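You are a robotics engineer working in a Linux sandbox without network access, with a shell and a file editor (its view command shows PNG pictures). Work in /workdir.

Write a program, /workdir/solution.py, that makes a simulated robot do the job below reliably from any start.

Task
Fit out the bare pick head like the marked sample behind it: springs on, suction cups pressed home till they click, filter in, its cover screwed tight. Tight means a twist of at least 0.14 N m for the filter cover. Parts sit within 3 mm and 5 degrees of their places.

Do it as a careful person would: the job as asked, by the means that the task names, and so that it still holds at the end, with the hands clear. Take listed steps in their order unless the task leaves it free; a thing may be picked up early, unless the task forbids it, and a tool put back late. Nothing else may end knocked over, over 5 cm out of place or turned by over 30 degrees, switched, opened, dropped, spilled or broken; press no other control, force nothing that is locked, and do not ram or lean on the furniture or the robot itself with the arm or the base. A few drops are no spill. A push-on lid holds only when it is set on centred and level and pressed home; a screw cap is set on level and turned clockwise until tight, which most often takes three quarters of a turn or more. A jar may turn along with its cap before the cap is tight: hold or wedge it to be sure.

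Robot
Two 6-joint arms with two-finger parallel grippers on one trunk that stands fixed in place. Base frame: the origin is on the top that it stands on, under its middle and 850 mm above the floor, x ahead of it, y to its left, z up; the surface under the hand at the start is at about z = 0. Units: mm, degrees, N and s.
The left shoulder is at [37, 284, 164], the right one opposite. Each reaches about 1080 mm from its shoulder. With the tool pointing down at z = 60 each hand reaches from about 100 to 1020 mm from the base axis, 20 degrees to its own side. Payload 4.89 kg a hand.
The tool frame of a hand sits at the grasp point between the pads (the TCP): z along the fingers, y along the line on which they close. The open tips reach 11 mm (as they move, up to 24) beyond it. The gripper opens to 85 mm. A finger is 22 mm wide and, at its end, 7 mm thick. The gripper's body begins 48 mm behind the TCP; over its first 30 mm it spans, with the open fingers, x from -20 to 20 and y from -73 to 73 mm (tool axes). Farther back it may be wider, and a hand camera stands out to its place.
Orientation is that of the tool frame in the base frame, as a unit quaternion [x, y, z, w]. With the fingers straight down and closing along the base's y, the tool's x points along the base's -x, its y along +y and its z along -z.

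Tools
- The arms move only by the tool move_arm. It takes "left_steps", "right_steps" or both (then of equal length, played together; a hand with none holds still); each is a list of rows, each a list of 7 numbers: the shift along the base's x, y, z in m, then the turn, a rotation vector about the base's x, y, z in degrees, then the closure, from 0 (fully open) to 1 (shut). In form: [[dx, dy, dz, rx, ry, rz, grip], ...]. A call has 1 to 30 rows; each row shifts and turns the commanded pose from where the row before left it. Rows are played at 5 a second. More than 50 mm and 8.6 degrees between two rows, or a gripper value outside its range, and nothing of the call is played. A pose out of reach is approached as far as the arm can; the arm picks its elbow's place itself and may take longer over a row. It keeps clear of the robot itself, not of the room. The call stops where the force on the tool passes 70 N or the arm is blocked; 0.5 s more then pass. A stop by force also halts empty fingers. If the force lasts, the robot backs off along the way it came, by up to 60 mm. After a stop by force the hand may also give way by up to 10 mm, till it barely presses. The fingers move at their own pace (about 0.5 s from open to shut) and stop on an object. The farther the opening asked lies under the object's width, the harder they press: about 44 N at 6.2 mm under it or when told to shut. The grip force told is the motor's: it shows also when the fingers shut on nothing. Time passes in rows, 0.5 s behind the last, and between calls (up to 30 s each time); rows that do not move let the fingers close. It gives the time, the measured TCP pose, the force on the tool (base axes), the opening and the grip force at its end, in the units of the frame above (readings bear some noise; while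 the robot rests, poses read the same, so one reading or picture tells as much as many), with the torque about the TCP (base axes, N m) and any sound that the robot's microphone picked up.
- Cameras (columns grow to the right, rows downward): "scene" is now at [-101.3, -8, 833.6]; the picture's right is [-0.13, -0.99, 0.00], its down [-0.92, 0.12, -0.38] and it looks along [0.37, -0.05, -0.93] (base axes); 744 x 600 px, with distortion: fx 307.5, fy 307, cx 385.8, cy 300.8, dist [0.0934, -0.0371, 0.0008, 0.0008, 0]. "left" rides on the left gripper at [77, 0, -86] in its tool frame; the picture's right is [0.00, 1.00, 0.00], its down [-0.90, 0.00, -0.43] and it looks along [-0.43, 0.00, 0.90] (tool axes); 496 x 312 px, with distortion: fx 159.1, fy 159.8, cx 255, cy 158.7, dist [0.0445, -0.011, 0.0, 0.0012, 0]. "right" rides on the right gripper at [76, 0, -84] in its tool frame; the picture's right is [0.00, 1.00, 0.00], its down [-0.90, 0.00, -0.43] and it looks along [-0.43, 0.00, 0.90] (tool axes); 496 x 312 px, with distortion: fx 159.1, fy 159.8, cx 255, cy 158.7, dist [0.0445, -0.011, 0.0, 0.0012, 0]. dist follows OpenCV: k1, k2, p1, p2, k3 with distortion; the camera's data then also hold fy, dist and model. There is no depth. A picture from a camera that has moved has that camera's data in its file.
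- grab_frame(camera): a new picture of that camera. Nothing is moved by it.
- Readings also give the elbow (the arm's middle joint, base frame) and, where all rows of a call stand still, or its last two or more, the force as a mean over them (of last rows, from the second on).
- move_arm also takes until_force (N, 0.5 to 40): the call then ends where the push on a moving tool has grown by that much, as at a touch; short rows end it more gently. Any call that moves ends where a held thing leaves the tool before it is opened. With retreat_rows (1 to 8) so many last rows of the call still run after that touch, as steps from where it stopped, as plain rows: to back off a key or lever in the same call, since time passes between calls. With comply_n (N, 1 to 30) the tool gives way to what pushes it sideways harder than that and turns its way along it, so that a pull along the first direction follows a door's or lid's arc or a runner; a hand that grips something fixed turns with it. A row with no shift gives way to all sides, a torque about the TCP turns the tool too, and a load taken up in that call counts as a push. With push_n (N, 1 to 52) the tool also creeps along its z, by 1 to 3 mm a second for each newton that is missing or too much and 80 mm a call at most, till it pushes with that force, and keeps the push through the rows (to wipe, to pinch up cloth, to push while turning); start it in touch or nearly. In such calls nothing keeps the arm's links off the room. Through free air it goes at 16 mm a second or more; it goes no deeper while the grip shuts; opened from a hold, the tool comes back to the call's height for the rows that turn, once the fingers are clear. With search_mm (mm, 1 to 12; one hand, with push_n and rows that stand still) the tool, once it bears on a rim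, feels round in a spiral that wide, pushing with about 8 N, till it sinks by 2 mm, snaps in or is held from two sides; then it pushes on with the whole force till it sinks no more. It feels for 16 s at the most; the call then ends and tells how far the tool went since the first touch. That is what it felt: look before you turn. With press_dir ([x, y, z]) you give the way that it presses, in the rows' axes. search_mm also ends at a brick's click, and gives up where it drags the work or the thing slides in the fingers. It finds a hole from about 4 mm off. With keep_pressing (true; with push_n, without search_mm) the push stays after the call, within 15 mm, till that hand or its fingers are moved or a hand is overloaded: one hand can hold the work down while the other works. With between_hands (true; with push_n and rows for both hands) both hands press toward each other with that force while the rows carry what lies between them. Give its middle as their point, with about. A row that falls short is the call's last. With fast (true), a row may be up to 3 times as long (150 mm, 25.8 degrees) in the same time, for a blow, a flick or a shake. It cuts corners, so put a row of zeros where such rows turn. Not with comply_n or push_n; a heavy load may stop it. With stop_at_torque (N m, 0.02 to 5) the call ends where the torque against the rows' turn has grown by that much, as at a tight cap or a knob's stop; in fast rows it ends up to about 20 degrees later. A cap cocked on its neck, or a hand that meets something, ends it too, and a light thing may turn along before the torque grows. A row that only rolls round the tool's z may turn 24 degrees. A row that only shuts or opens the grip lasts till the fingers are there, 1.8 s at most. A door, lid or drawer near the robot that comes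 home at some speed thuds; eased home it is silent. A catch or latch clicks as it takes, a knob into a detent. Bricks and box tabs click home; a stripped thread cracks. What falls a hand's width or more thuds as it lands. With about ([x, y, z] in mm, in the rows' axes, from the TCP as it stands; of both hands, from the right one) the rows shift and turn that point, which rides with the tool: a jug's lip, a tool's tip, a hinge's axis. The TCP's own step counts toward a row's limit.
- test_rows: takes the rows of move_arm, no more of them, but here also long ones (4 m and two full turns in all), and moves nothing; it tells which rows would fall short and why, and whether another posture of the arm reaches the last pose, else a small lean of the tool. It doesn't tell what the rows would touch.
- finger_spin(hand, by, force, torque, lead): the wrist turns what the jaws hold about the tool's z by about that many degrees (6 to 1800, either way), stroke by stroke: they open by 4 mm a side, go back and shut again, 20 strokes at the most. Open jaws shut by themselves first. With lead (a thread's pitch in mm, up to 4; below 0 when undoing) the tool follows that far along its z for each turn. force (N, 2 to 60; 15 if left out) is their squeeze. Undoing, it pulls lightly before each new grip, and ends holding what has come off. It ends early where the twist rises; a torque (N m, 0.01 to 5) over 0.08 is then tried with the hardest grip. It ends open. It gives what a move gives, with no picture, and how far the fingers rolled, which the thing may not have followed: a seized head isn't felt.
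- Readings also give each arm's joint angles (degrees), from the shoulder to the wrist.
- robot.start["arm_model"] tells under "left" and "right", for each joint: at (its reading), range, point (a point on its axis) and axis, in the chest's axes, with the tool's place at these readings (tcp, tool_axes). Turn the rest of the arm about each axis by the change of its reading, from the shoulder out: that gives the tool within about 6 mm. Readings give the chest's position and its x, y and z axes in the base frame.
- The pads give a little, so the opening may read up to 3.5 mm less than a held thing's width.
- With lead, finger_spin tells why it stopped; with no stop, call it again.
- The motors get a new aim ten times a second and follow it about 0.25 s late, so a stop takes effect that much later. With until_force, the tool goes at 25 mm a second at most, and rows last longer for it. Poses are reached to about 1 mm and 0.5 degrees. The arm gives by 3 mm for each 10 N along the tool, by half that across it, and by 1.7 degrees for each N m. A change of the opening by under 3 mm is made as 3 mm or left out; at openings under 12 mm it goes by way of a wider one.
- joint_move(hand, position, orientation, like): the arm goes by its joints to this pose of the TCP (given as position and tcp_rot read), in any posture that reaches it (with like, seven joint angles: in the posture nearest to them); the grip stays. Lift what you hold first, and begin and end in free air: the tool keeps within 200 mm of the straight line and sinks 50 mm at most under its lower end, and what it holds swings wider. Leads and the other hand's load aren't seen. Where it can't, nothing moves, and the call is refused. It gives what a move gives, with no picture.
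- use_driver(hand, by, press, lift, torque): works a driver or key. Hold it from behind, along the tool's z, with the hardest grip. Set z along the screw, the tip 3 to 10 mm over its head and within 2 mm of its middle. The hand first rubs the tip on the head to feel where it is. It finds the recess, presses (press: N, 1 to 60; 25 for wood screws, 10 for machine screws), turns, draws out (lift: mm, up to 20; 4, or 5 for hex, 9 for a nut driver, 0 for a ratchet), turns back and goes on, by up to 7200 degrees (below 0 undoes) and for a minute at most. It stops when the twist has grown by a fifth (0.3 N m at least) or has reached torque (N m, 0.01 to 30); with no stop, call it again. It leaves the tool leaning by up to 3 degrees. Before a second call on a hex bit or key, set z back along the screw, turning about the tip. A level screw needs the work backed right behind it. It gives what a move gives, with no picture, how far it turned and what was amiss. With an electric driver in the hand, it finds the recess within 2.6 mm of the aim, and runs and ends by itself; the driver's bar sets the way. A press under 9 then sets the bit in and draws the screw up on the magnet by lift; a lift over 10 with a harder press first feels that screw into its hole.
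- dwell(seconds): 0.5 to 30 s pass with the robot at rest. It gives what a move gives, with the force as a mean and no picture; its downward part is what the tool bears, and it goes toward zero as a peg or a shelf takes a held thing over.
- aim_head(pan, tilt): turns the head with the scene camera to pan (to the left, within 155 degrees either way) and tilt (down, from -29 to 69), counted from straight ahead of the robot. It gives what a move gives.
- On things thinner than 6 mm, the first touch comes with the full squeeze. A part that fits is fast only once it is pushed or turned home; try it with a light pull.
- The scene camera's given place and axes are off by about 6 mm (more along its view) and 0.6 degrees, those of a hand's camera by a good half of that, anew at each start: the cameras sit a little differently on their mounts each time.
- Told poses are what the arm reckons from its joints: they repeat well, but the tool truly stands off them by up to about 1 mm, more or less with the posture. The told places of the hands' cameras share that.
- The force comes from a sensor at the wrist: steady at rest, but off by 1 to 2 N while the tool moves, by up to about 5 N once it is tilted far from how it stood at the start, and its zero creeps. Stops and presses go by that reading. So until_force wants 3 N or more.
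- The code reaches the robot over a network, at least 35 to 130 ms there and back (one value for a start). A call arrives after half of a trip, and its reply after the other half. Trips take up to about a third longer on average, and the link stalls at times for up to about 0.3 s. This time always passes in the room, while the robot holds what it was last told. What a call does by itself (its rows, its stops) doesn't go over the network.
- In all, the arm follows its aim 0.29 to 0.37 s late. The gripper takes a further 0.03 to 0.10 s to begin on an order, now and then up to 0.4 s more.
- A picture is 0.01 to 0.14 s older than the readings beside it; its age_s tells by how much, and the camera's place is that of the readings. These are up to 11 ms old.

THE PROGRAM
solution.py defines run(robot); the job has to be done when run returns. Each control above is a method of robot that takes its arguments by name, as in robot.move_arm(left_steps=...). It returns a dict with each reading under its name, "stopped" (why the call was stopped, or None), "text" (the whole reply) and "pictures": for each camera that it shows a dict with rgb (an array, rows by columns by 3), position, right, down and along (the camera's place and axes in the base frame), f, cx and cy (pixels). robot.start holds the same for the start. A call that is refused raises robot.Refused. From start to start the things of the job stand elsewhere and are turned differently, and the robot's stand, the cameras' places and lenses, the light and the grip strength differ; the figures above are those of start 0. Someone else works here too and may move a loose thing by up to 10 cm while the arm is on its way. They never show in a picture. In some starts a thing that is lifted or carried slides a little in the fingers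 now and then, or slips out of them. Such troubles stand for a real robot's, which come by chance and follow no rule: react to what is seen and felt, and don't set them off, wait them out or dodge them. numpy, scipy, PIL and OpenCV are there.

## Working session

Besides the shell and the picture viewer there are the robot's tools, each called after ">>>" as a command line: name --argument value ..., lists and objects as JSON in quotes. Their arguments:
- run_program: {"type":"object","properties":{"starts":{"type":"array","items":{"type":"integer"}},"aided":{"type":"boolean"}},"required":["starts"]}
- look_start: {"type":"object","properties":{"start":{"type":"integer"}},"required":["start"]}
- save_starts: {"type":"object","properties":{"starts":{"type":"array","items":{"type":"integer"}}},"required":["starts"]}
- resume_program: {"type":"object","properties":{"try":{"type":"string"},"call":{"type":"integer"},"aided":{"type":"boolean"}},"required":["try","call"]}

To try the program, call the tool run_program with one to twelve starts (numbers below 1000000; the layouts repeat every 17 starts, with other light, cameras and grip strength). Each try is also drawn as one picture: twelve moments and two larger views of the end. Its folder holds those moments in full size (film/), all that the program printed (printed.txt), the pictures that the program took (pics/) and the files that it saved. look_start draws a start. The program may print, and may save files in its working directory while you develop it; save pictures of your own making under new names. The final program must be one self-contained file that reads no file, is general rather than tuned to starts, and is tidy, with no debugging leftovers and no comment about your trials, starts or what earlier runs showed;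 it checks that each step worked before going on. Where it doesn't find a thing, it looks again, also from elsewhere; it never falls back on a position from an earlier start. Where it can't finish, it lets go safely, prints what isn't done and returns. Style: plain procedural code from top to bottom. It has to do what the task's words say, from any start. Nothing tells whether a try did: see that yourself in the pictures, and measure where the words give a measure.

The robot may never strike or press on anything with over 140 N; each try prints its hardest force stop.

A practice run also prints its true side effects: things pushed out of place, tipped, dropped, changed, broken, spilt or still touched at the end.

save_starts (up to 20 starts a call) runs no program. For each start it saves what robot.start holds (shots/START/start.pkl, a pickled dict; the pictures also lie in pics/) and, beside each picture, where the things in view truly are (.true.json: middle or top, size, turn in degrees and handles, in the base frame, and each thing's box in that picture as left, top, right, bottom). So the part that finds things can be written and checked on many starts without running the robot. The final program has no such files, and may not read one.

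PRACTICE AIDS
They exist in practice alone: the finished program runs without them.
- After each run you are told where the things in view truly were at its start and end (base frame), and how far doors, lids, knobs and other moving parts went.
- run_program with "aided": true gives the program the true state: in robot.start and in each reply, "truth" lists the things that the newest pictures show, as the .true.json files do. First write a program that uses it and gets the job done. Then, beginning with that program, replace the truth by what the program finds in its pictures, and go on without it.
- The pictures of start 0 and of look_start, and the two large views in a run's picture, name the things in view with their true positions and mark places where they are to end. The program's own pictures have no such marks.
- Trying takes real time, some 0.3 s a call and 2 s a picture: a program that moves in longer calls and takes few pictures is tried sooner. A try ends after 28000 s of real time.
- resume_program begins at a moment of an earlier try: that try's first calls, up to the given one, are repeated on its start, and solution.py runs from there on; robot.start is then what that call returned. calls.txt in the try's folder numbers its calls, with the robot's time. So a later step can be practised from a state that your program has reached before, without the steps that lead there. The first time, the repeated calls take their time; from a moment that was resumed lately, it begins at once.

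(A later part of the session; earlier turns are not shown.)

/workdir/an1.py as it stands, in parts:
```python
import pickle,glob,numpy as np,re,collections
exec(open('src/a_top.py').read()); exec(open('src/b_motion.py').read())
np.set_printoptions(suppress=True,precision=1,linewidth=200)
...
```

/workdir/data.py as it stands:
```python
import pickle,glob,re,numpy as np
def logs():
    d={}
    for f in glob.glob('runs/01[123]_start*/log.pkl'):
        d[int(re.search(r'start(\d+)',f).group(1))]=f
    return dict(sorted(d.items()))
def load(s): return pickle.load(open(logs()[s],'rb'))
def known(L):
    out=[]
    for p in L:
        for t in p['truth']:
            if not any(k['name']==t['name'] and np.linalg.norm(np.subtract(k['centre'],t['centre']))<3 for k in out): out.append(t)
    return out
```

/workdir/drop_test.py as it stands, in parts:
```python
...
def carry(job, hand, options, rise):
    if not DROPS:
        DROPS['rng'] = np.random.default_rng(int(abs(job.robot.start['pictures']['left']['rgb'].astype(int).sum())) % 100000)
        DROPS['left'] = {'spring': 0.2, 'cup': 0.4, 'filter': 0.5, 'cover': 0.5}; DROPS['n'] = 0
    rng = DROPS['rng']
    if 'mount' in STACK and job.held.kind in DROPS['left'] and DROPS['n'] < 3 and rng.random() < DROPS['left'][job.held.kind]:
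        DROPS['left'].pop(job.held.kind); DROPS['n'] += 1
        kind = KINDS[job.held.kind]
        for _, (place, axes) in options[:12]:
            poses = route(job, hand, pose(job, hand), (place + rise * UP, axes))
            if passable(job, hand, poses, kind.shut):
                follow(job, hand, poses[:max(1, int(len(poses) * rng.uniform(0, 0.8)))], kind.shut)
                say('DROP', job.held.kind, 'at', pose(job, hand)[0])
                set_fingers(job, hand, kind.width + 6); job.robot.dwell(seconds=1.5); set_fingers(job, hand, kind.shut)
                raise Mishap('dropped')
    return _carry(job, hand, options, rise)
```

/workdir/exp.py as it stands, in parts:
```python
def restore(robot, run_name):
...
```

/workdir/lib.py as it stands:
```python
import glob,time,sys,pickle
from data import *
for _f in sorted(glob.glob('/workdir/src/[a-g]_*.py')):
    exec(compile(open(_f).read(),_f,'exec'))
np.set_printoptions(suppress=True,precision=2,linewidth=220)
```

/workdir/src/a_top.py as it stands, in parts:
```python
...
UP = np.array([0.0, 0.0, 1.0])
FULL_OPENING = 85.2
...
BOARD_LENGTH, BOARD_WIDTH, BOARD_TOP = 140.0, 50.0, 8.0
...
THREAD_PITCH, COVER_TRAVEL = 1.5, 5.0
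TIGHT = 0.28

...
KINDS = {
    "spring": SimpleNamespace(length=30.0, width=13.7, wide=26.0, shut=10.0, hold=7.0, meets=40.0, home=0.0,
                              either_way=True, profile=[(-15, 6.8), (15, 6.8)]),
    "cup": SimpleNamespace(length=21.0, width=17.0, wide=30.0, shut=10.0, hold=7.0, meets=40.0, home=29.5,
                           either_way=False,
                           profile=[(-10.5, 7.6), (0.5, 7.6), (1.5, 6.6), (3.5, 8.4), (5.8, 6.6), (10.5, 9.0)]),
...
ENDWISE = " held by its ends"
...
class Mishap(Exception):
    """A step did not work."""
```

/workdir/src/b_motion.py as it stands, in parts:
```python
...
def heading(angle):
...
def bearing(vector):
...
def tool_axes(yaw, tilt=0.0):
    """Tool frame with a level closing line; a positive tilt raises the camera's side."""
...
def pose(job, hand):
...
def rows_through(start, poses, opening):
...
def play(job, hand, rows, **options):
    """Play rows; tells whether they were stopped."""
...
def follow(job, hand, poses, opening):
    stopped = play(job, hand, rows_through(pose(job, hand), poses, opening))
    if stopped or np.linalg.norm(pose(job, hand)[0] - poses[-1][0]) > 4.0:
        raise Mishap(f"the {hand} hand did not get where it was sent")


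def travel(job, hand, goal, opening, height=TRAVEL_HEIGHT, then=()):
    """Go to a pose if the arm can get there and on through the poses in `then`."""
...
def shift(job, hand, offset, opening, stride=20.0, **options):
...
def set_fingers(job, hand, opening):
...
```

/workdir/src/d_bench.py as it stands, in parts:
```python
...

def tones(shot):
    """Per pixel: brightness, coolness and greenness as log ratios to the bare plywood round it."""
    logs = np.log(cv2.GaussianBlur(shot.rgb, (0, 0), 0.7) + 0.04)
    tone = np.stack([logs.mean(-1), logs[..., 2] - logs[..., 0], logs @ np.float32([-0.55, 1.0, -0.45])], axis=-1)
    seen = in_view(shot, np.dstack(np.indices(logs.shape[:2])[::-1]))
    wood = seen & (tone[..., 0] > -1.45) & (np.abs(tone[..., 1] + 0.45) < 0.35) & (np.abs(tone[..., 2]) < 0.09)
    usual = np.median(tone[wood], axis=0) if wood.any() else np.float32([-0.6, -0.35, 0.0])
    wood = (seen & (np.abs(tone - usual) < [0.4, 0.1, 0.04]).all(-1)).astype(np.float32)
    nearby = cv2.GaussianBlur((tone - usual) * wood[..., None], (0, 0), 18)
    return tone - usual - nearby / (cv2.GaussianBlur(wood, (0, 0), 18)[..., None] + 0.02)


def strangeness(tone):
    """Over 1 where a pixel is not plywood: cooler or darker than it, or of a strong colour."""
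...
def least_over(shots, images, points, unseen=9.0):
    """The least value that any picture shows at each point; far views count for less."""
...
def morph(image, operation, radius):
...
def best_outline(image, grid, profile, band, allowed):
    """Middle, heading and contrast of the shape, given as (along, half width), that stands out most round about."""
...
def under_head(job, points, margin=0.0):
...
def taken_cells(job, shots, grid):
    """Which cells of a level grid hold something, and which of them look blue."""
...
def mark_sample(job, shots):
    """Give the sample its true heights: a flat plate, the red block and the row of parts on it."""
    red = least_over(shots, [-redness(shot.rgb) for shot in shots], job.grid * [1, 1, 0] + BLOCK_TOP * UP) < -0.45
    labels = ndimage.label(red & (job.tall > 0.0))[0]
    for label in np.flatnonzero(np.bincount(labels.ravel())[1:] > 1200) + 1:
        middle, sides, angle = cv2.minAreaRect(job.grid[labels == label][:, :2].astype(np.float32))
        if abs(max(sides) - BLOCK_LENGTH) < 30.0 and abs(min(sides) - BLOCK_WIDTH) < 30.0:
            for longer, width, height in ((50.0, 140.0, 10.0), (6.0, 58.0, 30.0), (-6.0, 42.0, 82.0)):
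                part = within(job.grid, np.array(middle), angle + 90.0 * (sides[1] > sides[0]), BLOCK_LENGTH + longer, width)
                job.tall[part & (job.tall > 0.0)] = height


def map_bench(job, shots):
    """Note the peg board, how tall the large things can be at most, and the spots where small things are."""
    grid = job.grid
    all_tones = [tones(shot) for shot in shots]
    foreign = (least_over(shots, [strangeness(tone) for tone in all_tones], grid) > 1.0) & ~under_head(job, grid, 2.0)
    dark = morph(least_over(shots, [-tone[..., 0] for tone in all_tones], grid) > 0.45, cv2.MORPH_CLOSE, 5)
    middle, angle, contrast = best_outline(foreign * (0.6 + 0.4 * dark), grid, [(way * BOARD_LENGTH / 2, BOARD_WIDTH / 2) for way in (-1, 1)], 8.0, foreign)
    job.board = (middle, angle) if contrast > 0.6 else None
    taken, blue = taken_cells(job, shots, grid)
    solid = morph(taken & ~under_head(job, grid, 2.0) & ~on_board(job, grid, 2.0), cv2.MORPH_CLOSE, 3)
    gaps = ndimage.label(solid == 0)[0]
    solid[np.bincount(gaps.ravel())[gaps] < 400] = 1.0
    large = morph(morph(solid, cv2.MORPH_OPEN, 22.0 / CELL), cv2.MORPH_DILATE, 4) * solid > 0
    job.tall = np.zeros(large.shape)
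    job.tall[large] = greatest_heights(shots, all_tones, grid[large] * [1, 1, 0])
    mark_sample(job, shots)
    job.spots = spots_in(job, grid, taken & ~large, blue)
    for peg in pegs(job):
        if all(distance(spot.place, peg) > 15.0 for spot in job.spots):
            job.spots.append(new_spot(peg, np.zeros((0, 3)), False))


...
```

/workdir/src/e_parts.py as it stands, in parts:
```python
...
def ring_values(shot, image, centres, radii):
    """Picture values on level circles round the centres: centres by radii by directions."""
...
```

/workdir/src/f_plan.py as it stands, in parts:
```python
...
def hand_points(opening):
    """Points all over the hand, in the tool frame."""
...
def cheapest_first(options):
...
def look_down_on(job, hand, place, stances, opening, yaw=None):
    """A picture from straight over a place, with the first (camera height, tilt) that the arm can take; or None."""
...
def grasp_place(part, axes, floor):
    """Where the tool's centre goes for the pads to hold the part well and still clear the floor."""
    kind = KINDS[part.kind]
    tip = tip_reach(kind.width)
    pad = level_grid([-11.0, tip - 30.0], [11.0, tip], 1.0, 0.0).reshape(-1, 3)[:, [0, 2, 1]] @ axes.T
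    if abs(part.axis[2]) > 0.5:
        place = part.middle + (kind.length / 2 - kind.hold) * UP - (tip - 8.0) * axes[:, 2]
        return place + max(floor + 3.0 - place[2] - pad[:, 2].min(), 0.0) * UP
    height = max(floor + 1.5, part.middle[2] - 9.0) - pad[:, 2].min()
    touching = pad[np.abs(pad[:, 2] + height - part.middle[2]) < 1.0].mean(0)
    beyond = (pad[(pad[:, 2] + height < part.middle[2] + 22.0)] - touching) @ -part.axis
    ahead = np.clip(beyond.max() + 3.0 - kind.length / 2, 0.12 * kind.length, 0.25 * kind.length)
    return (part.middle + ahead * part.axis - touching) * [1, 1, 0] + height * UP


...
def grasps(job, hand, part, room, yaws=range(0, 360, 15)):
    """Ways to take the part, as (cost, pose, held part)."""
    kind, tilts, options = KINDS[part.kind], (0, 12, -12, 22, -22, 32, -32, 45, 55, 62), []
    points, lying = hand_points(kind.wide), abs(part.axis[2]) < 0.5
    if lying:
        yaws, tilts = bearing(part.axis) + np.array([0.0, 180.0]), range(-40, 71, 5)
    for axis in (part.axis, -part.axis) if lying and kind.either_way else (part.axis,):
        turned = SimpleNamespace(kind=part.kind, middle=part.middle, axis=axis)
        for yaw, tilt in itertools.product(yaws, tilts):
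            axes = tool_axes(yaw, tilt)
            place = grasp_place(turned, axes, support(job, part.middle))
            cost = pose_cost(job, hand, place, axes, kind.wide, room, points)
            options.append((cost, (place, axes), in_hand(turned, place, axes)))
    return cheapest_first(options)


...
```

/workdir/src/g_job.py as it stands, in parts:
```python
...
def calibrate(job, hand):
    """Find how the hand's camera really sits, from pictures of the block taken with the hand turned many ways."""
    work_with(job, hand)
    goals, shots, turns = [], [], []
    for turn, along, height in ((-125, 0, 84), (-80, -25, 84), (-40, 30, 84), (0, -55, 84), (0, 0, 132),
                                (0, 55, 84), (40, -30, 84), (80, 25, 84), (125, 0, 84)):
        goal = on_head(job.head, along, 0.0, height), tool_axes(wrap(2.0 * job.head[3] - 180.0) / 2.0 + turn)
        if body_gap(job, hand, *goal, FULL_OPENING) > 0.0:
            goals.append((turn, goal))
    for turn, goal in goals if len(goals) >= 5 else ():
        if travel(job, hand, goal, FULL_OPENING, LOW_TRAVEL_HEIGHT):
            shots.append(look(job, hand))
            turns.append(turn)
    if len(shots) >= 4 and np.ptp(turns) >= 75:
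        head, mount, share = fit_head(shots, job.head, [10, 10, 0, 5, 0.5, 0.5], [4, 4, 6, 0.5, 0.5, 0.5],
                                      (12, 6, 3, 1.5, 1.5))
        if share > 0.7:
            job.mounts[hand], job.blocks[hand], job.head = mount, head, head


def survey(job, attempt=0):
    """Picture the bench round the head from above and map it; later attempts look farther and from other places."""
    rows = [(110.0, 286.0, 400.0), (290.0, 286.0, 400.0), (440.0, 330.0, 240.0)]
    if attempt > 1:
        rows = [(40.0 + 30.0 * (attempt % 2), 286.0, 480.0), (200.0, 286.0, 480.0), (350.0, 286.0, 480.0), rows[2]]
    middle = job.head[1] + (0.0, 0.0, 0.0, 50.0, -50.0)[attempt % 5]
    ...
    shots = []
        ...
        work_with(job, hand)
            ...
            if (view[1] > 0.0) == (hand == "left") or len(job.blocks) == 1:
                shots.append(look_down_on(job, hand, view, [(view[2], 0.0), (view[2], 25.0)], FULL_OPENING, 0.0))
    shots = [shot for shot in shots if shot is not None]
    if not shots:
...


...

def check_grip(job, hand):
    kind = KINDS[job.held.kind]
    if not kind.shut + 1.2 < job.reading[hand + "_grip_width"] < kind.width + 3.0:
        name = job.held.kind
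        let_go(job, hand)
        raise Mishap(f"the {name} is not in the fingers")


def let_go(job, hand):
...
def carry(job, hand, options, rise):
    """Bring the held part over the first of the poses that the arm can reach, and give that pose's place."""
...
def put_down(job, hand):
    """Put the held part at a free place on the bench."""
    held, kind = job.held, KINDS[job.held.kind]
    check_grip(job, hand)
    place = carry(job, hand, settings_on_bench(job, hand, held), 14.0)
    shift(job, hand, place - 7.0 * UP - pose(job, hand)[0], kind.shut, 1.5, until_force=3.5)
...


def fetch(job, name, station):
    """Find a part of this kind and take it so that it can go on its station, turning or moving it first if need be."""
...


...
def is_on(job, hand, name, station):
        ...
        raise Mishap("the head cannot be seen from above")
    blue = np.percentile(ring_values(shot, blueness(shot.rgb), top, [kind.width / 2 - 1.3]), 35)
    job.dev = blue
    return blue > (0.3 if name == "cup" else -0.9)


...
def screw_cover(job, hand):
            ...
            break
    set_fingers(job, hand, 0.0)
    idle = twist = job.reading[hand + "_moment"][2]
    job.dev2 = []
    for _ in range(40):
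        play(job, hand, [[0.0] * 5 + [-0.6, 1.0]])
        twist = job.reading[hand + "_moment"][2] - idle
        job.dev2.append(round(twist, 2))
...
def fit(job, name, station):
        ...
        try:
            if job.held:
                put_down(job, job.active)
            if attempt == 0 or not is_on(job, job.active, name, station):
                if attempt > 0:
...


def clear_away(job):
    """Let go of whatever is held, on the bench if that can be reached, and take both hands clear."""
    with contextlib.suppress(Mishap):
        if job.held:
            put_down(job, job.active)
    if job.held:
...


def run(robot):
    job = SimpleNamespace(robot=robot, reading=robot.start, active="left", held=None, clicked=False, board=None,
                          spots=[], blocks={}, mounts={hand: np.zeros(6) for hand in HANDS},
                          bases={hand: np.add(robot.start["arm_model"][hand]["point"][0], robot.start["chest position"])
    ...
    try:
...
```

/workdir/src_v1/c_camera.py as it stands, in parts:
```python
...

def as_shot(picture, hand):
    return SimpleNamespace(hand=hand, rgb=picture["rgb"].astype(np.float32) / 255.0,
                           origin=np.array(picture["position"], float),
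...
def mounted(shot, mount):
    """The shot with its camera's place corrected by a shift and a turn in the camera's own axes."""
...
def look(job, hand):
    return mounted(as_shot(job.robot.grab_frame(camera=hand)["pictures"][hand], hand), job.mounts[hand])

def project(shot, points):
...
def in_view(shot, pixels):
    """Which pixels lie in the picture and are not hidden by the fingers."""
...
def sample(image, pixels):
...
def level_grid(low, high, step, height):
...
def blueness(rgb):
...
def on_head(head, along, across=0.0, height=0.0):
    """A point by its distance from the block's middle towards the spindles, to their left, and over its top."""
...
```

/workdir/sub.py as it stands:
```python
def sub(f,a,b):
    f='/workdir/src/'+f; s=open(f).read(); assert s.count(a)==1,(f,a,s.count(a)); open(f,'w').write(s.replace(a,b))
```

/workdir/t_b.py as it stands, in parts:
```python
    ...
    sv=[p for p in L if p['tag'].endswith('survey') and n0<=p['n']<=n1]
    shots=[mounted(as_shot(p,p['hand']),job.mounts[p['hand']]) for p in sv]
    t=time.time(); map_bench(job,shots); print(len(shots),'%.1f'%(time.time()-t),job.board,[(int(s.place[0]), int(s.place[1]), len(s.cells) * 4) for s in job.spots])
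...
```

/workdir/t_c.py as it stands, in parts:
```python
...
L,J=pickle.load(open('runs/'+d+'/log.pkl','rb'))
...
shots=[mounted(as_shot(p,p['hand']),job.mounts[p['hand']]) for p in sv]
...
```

```bash
cd /workdir && python - <<'E'
from sub import sub
sub('c_camera.py','''def as_shot(picture, hand):
    return SimpleNamespace(hand=hand, rgb=''','''def as_shot(picture, wood):
    return SimpleNamespace(wood=wood, rgb=''')
sub('c_camera.py','''    return mounted(as_shot(job.robot.grab_frame(camera=hand)["pictures"][hand], hand), job.mounts[hand])''',
'''    return mounted(as_shot(job.robot.grab_frame(camera=hand)["pictures"][hand], job.woods.get(hand)), job.mounts[hand])''')
sub('d_bench.py','''def tones(shot):
    """Per pixel: brightness, coolness and greenness as log ratios to the bare plywood round it."""
    logs = np.log(cv2.GaussianBlur(shot.rgb, (0, 0), 0.7) + 0.04)
    tone = np.stack([logs.mean(-1), logs[..., 2] - logs[..., 0], logs @ np.float32([-0.55, 1.0, -0.45])], axis=-1)
    seen = in_view(shot, np.dstack(np.indices(logs.shape[:2])[::-1]))
    wood = seen & (tone[..., 0] > -1.45) & (np.abs(tone[..., 1] + 0.45) < 0.35) & (np.abs(tone[..., 2]) < 0.09)
    usual = np.median(tone[wood], axis=0) if wood.any() else np.float32([-0.6, -0.35, 0.0])
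    wood = (seen & (np.abs(tone - usual) < [0.4, 0.1, 0.04]).all(-1)).astype(np.float32)
''','''def log_colours(shot):
    """Per pixel: brightness, coolness and greenness on a log scale, and whether it is in view."""
    logs = np.log(cv2.GaussianBlur(shot.rgb, (0, 0), 0.7) + 0.04)
    tone = np.stack([logs.mean(-1), logs[..., 2] - logs[..., 0], logs @ np.float32([-0.55, 1.0, -0.45])], axis=-1)
    return tone, in_view(shot, np.dstack(np.indices(logs.shape[:2])[::-1]))


def wood_colour(shots):
    """The plywood's colour, from pictures that show little else that is warm and light."""
    tone = np.vstack([each[seen] for each, seen in map(log_colours, shots)])
    return np.median(tone[(np.abs(tone - [0.0, -0.45, 0.0]) < [1.5, 0.4, 0.09]).all(-1)], axis=0)


def tones(shot):
    """Per pixel: brightness, coolness and greenness as log ratios to the bare plywood round it."""
    tone, seen = log_colours(shot)
    wood = seen & (np.abs(tone - shot.wood) < [0.8, 0.09, 0.04]).all(-1)
    usual = np.median(tone[wood], axis=0) if wood.mean() > 0.02 else shot.wood
    wood = (seen & (np.abs(tone - usual) < [0.4, 0.1, 0.04]).all(-1)).astype(np.float32)
''')
sub('d_bench.py','''    foreign = (least_over(shots, [strangeness(tone) for tone in all_tones], grid) > 1.0) & ~under_head(job, grid, 2.0)
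    dark = morph(least_over(shots, [-tone[..., 0] for tone in all_tones], grid) > 0.45, cv2.MORPH_CLOSE, 5)
    middle, angle, contrast = best_outline(foreign * (0.6 + 0.4 * dark), grid, [(way * BOARD_LENGTH / 2, BOARD_WIDTH / 2) for way in (-1, 1)], 8.0, foreign)
    job.board = (middle, angle) if contrast > 0.6 else None
    taken, blue = taken_cells(job, shots, grid)
''','''    rim = np.pad(np.zeros(np.array(grid.shape[:2]) - 30, bool), 15, constant_values=True)
    foreign = (least_over(shots, [strangeness(tone) for tone in all_tones], grid) > 1.0) & ~under_head(job, grid, 2.0) | rim
    dark = morph(least_over(shots, [-tone[..., 0] for tone in all_tones], grid) > 0.45, cv2.MORPH_CLOSE, 5)
    profile = [(way * BOARD_LENGTH / 2, BOARD_WIDTH / 2) for way in (-1, 1)]
    middle, angle, contrast = best_outline(foreign * (0.6 + 0.4 * dark), grid, profile, 8.0, foreign)
    job.board = (middle, angle) if contrast > 0.6 else None
    taken, blue = taken_cells(job, shots, grid)
    taken |= rim
''')
sub('g_job.py','''            job.mounts[hand], job.blocks[hand], job.head = mount, head, head
''','''            job.mounts[hand], job.woods[hand], job.blocks[hand], job.head = mount, wood_colour(shots), head, head
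''')
sub('g_job.py','spots=[], blocks={}, mounts','spots=[], blocks={}, woods={}, mounts')
sub('b_motion.py','''    stopped = play(job, hand, rows_through(pose(job, hand), poses, opening))
    if stopped or np.linalg.norm(pose(job, hand)[0] - poses[-1][0]) > 4.0:
        raise Mishap(f"the {hand} hand did not get where it was sent")
''','''    stopped = play(job, hand, rows_through(pose(job, hand), poses, opening))
    if not stopped and 4.0 < np.linalg.norm(pose(job, hand)[0] - poses[-1][0]) < 30.0:
        stopped = shift(job, hand, poses[-1][0] - pose(job, hand)[0], opening)
    if stopped or np.linalg.norm(pose(job, hand)[0] - poses[-1][0]) > 4.0:
        raise Mishap(f"the {hand} hand did not get where it was sent ({job.reading['stopped'] or 'out of reach'})")
''')
sub('g_job.py','''                shots.append(look_down_on(job, hand, view, [(view[2], 0.0), (view[2], 25.0)], FULL_OPENING, 0.0))
''','''                with contextlib.suppress(Mishap):
                    shots.append(look_down_on(job, hand, view, [(view[2], 0.0), (view[2], 25.0)], FULL_OPENING, 0.0))
''')
sub('g_job.py','''    blue = np.percentile(ring_values(shot, blueness(shot.rgb), top, [kind.width / 2 - 1.3]), 35)
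    job.dev = blue
    return blue > (0.3 if name == "cup" else -0.9)
''','''    warmth = shot.rgb[..., 0] - shot.rgb[..., 2]
    bare = on_head(job.blocks[hand], station - 26.0 * np.sign(station), np.linspace(-16.0, 16.0, 17))
    ring = np.median(ring_values(shot, warmth, top, [kind.width / 2 - 1.3]))
    job.dev = ring / np.median(sample(warmth, project(shot, bare)))
    return ring < {"cup": -0.2, "cover": 0.75}.get(name, 0.55) * np.median(sample(warmth, project(shot, bare)))
''')
sub('a_top.py','TIGHT = 0.28','TIGHT = 0.22')
sub('g_job.py','''    set_fingers(job, hand, 0.0)
    idle = twist = job.reading[hand + "_moment"][2]
    job.dev2 = []
    for _ in range(40):
        play(job, hand, [[0.0] * 5 + [-0.6, 1.0]])
''','''    set_fingers(job, hand, kind.wide - 6.0)
    idle = job.reading[hand + "_moment"][2]
    set_fingers(job, hand, 0.0)
    job.dev2 = [idle, job.reading[hand + "_moment"][2]]
    for _ in range(30):
        play(job, hand, [[0.0] * 5 + [-0.9, 1.0]])
''')
sub('g_job.py','''def check_grip(job, hand):
    kind = KINDS[job.held.kind]
    if not kind.shut + 1.2 < job.reading[hand + "_grip_width"] < kind.width + 3.0:
        name = job.held.kind
        let_go(job, hand)
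        raise Mishap(f"the {name} is not in the fingers")
''','''def gripped(job, hand):
    kind = KINDS[job.held.kind]
    return kind.shut + 1.2 < job.reading[hand + "_grip_width"] < kind.width + 3.0


def check_grip(job, hand):
    if not gripped(job, hand):
        raise Mishap(f"the {job.held.kind} is not in the fingers")
''')
sub('g_job.py','''    held, kind = job.held, KINDS[job.held.kind]
    check_grip(job, hand)
    place = carry(''','''    held, kind = job.held, KINDS[job.held.kind]
    place = carry(''')
sub('g_job.py','''def fetch(job, name, station):''','''def empty_hand(job):
    if job.held and gripped(job, job.active):
        put_down(job, job.active)
    elif job.held:
        let_go(job, job.active)


def fetch(job, name, station):''')
sub('g_job.py','''            if job.held:
                put_down(job, job.active)
            if attempt == 0''','''            empty_hand(job)
            if attempt == 0''')
sub('g_job.py','''        if job.held:
            put_down(job, job.active)
    if job.held:''','''        empty_hand(job)
    if job.held:''')
sub('f_plan.py','''    if abs(part.axis[2]) > 0.5:
        return options
    endwise = SimpleNamespace(kind=part.kind + ENDWISE, middle=part.middle, axis=UP)
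    return options[:25] + grasps(job, hand, endwise, room, bearing(part.axis) + np.array([90.0, -90.0]))
''','''    if abs(part.axis[2]) > 0.5:
        return options
    yaws, by_ends = bearing(part.axis) + np.array([90.0, -90.0]), []
    for higher, aside in itertools.product((0.0, 9.0), (0.0, 8.0, -8.0)):
        aim = SimpleNamespace(kind=part.kind + ENDWISE, middle=part.middle + aside * heading(yaws[0]) + higher * UP, axis=UP)
        by_ends += [(cost + abs(aside) + higher, grasp, held) for cost, grasp, held in grasps(job, hand, aim, room, yaws)]
    return options[:25] + cheapest_first(by_ends)
''')
E
cat >> lib.py <<'E'
def shots_of(L,J,pics):
    woods={h:wood_colour([as_shot(p,None) for p in L if p['hand']==h and 'calib' in p['tag']]) for h in J['blocks']}
    return [mounted(as_shot(p,woods[p['hand']]),J['mounts'][p['hand']]) for p in pics]
E
sed -i "s/shots=\[mounted(as_shot(p,p\['hand'\]),job.mounts\[p\['hand'\]\]) for p in sv\]/shots=shots_of(L,J,sv)/" t_b.py t_c.py
python t_b.py 023_start58:178-249 023_start58:283-364 023_start60:309-380
cat > e1.py <<'E'
def _run(robot):
    job = restore(robot, '023_start58'); job.held=None; job.active='right'; hand='right'
    for p in ([385,100,40.],[377,150,40.],[275,-118,40.],[302,0,60.],[340,0,40.]):
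        travel(job,hand,(np.array(p)+24*UP,tool_axes(0.0 if p[0]!=275 else 90)),0.0)
        shift(job,hand,-50*UP,0.0,1.0,until_force=3.0)
        print(p, pose(job,hand)[0]-24*UP, job.reading['right_contact_force']); shift(job,hand,60*UP,0.0)
E
cat exp_base.py e1.py > exp.py; ./build.sh exp.py
```

```text
23 17.4 (array([295.35, 237.06,   8.  ]), np.float64(106.0)) [(89, -264, 828), (158, -127, 392), (183, 227, 304), (252, 353, 196), (259, -261, 400), (295, 235, 128), (316, 150, 312), (332, -207, 908), (307, 193, 0), (282, 280, 0)]
23 17.3 (array([295.35, 237.06,   8.  ]), np.float64(106.0)) [(89, -264, 688), (159, -127, 396), (182, 226, 304), (252, 353, 164), (259, -261, 396), (296, 235, 88), (332, -207, 848), (355, 85, 108), (307, 193, 0), (282, 280, 0)]
23 17.1 (array([309.94, 285.13,   8.  ]), np.float64(76.0)) [(112, 0, 252), (153, 131, 284), (178, -8, 384), (190, -116, 400), (191, -198, 400), (284, -166, 772), (299, 241, 0), (309, 285, 0), (320, 328, 0)]
```

View /workdir/view/a.png

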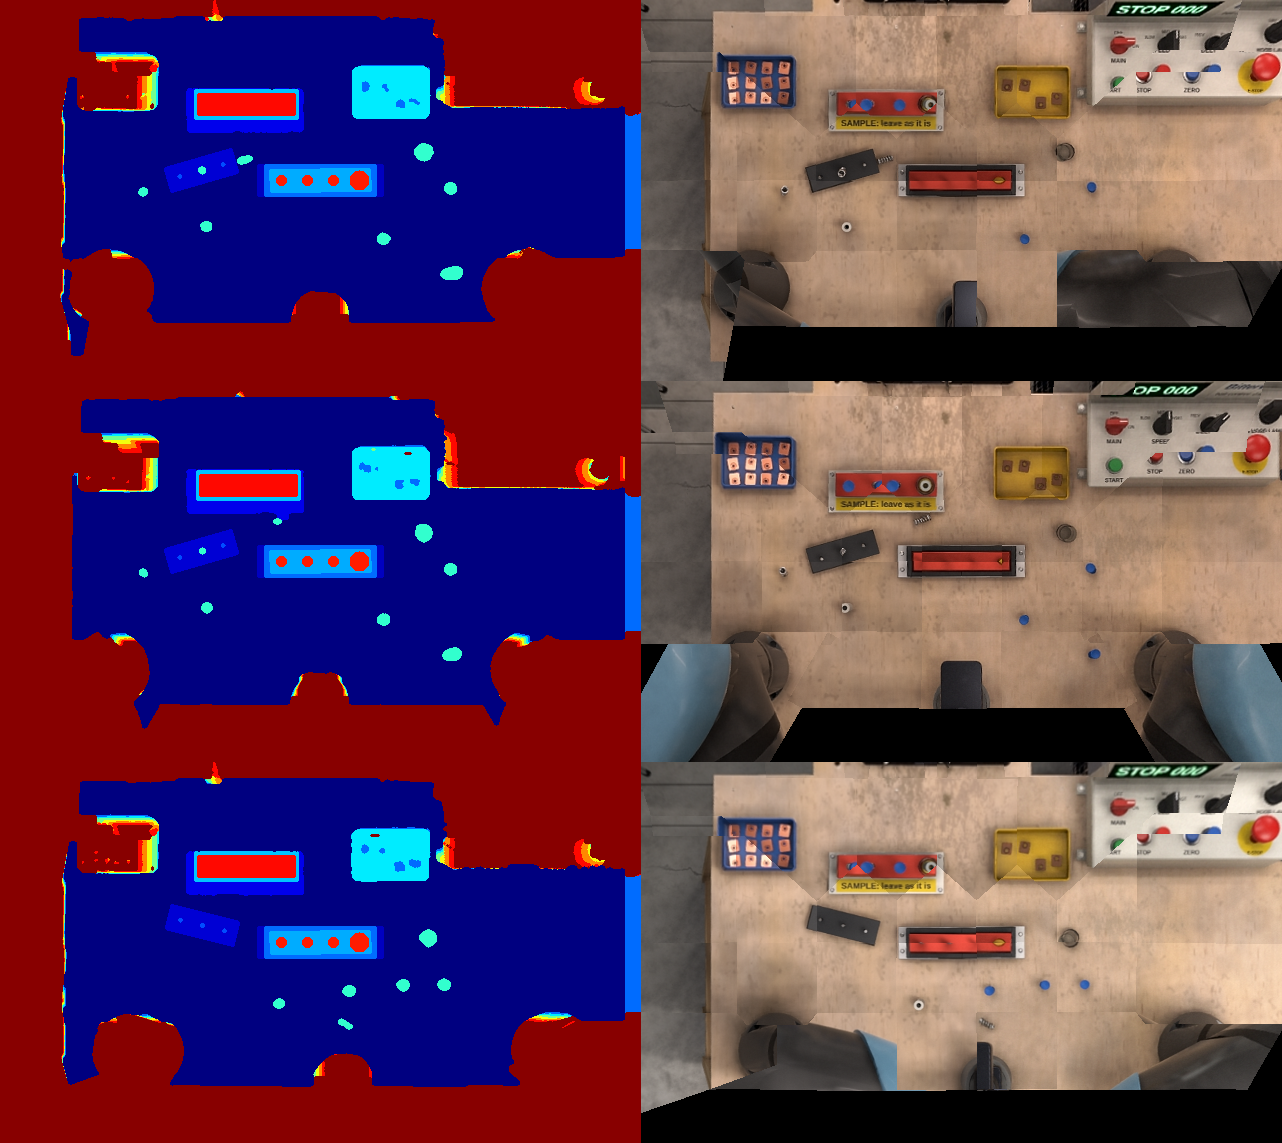

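>>> resume_program --try "023_start58" --call 175 --aided true

```text
start 58: the program ran to its end; ended at 254 s after 24 calls; force stops 0; side effects: none; picture: runs/025_start58/film.png
truly, at the start (base frame, mm): spindle spring middle [253.0, 354.0, 15.0], turned 110.0 degrees; spindle spring middle [295.0, 236.0, 23.0], turned -74.0 degrees; spindle spring middle [316.0, 151.0, 7.0], turned 16.0 degrees; filter cartridge middle [183.0, 227.0, 13.0], turned 169.0 degrees; suction cup middle [159.0, -126.0, 10.0], turned -59.0 degrees; suction cup middle [259.0, -260.0, 10.0], turned 42.0 degrees; filter cover middle [332.0, -207.0, 19.0], turned -99.0 degrees; main switch middle [528.0, -295.0, 66.0], turned to 90.0 degrees (shut 0.0, open 90.0); start button middle [462.0, -295.0, 62.0], slid to -0.0 (shut 0.0, open 4.0); tarnished contact middle [465.0, -125.0, 5.0], turned 80.0 degrees; yellow rework tray middle [450.0, -140.0, 14.0], turned -90.0 degrees; tarnished contact middle [438.0, -189.0, 5.0], turned 86.0 degrees; tarnished contact middle [465.0, -91.0, 5.0], turned -95.0 degrees; tarnished contact middle [430.0, -157.0, 5.0], turned -90.0 degrees; copper contact middle [500.0, 354.0, 5.0], turned 81.0 degrees; copper contact middle [500.0, 388.0, 5.0], turned -95.0 degrees
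truly, at the end (base frame, mm): spindle spring middle [253.0, 354.0, 15.0], turned 110.0 degrees; spindle spring middle [295.0, 236.0, 23.0], turned -80.0 degrees; spindle spring middle [316.0, 151.0, 7.0], turned 16.0 degrees; filter cartridge middle [183.0, 227.0, 13.0], turned 169.0 degrees; suction cup middle [159.0, -126.0, 10.0], turned -59.0 degrees; suction cup middle [259.0, -260.0, 10.0], turned 42.0 degrees; suction cup middle [89.0, -263.0, 10.0], turned -85.0 degrees; filter cover middle [332.0, -207.0, 19.0], turned -99.0 degrees; bare pick head middle [275.0, 0.0, 37.0], turned -90.0 degrees; tarnished contact middle [465.0, -125.0, 5.0], turned 80.0 degrees; yellow rework tray middle [450.0, -140.0, 14.0], turned -90.0 degrees; tarnished contact middle [430.0, -157.0, 5.0], turned -90.0 degrees; tarnished contact middle [438.0, -189.0, 5.0], turned 86.0 degrees; peg board middle [295.0, 236.0, 9.0], turned -74.0 degrees; start button middle [462.0, -295.0, 62.0], slid to -0.0 (shut 0.0, open 4.0); main switch middle [528.0, -295.0, 66.0], turned to 90.0 degrees (shut 0.0, open 90.0)
truly, parts that move: main switch turns from 0 (shut) to 90 (open) degrees: 90 at the start, 90 to 90 on the way, 90 at the end; start button slides from 0 (shut) to 4 (open) mm: -0 at the start, -0 to -0 on the way, -0 at the end; stop button slides from 0 (shut) to 4 (open) mm: -0 at the start, -0 to -0 on the way, -0 at the end
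[385, 100, 40.0] [384.7  99.6   8. ] [0.4, -0.2, 0.4]
[377, 150, 40.0] [377.3 150.1   7.8] [0.2, -0.3, 0.2]
[275, -118, 40.0] [ 275.2 -118.3   16. ] [0.1, 0.1, 0.1]
[302, 0, 60.0] [302.1   0.5  27.9] [0.4, -0.4, 0.6]
[340, 0, 40.0] [339.9  -0.1   0.1] [-0.1, -0.1, 0.3]
```

```bash
cd /workdir && cat > t_g.py <<'E'
from lib import *
L,J=pickle.load(open('runs/023_start60/log.pkl','rb'))
job=SimpleNamespace(**J)
sv=[p for p in L if p['tag'].endswith('survey') and 309<=p['n']<=380]
shots=shots_of(L,J,sv)
print([t for p in L for t in p['truth'] if 'board' in t['name']][0])
grid=level_grid([250,190],[370,390],1.0,8.0); ims=[]
for sh in shots:
    px=project(sh,grid); v=in_view(sh,px)
    if v.mean()>0.3:
        s=sample(strangeness(tones(sh)),px); rgb=np.clip(sample(sh.rgb,px),0,1)*v[...,None]
        im=np.vstack([np.uint8(rgb[...,::-1]*255),cv2.cvtColor(np.uint8(np.clip(s*100,0,255)*v),cv2.COLOR_GRAY2BGR)]).copy()
        cv2.putText(im,'%d %d'%tuple(sh.origin[:2]),(0,10),0,0.4,(0,255,0),1); ims.append(im)
while len(ims)%6: ims.append(ims[0]*0)
cv2.imwrite('view/a.png',np.vstack([np.hstack(ims[i:i+6]) for i in range(0,len(ims),6)]))
E
python t_g.py
```

```text
{'name': 'peg board', 'centre': [311.0, 292.0, 9.0], 'size': [140.0, 50.0, 18.0], 'yaw': -104.0, 'tilt': 0, 'foot_top_z': [0.0, 18.0]}
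```

View /workdir/view/a.png

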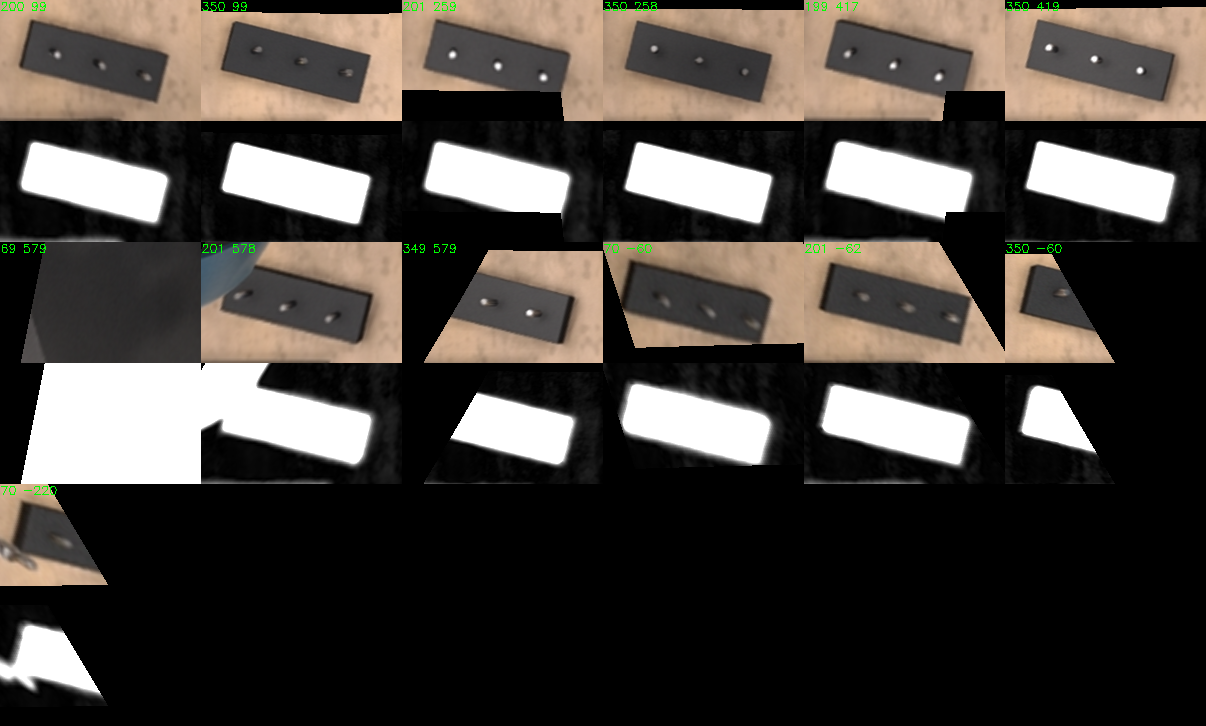

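```bash
cd /workdir && cat > t_h.py <<'E'
import pickle,glob,sys
for d in sorted(glob.glob('runs/%s*'%sys.argv[1])):
    L,J=pickle.load(open(d+'/log.pkl','rb'))
    for name in ('peg board','bare pick head'):
        last=None; out=[]
        for p in L:
            for t in p['truth']:
                if t['name']==name and (t['centre'],t['yaw'])!=last: last=(t['centre'],t['yaw']); out.append((p['n'],last))
        if len(out)>1: print(d,name,out)
E
python t_h.py '02[023]'; sed -n '/#278-285/,+2p' runs/023_start60/notes.txt | cut -c1-200; sed -n 278,286p runs/023_start60/calls.txt
```

```text
runs/022_start52 bare pick head [(5, ([275.0, 50.0, 37.0], -90.0)), (243, ([275.0, 49.0, 37.0], -90.0)), (273, ([275.0, 50.0, 37.0], -90.0))]
runs/022_start53 bare pick head [(5, ([275.0, 0.0, 37.0], -90.0)), (323, ([275.0, -1.0, 37.0], -90.0)), (350, ([275.0, 0.0, 37.0], -90.0)), (395, ([275.0, -1.0, 37.0], -90.0))]
runs/023_start29 bare pick head [(8, ([275.0, 300.0, 37.0], -90.0)), (392, ([275.0, 299.0, 37.0], -90.0))]
runs/023_start60 peg board [(6, ([311.0, 292.0, 9.0], -104.0)), (297, ([312.0, 285.0, 9.0], -104.0))]
  #278-285 t358 pick right <spring <spring [352.8 280.5   6.8] [-0.2  1.   0. ]>> -> True <spring held by its ends [-1.9  0.  22.7] -12.0> w 29.5 F 22 yaw 10 tilt 12
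   #285-287 t363 carry right 14.0 -> [128.4  53.3  29.4] yaw -30 tilt 12
  #285-291 t370 put_down right -> None 
278 343.3 s grab_frame
279 345.5 s test_rows
280 349.6 s move_arm
281 349.7 s grab_frame
282 353.9 s move_arm
283 355.9 s move_arm
284 357.2 s move_arm
285 358.3 s move_arm
286 358.8 s test_rows
```

```bash
cd /workdir && python - <<'E'
from sub import sub
sub('f_plan.py','''    points, lying = hand_points(kind.wide), abs(part.axis[2]) < 0.5
''','''    closed, lying = hand_points(kind.width), abs(part.axis[2]) < 0.5
    points = np.vstack([hand_points(kind.wide), closed[closed[:, 2] > 5.0]])
''')
sub('f_plan.py','product((0.0, 9.0), (0.0, 8.0, -8.0))','product((0.0, 10.5), (0.0, 8.0, -8.0))')
sub('d_bench.py','((50.0, 140.0, 10.0),','((50.0, 140.0, 8.0),')
E
sed -i "s/                set_fingers(job, hand, kind.width + 6)/                set_fingers(job, hand, kind.width + 6)/" drop_test.py; ./build.sh drop_test.py
```

```text
(no output)
```

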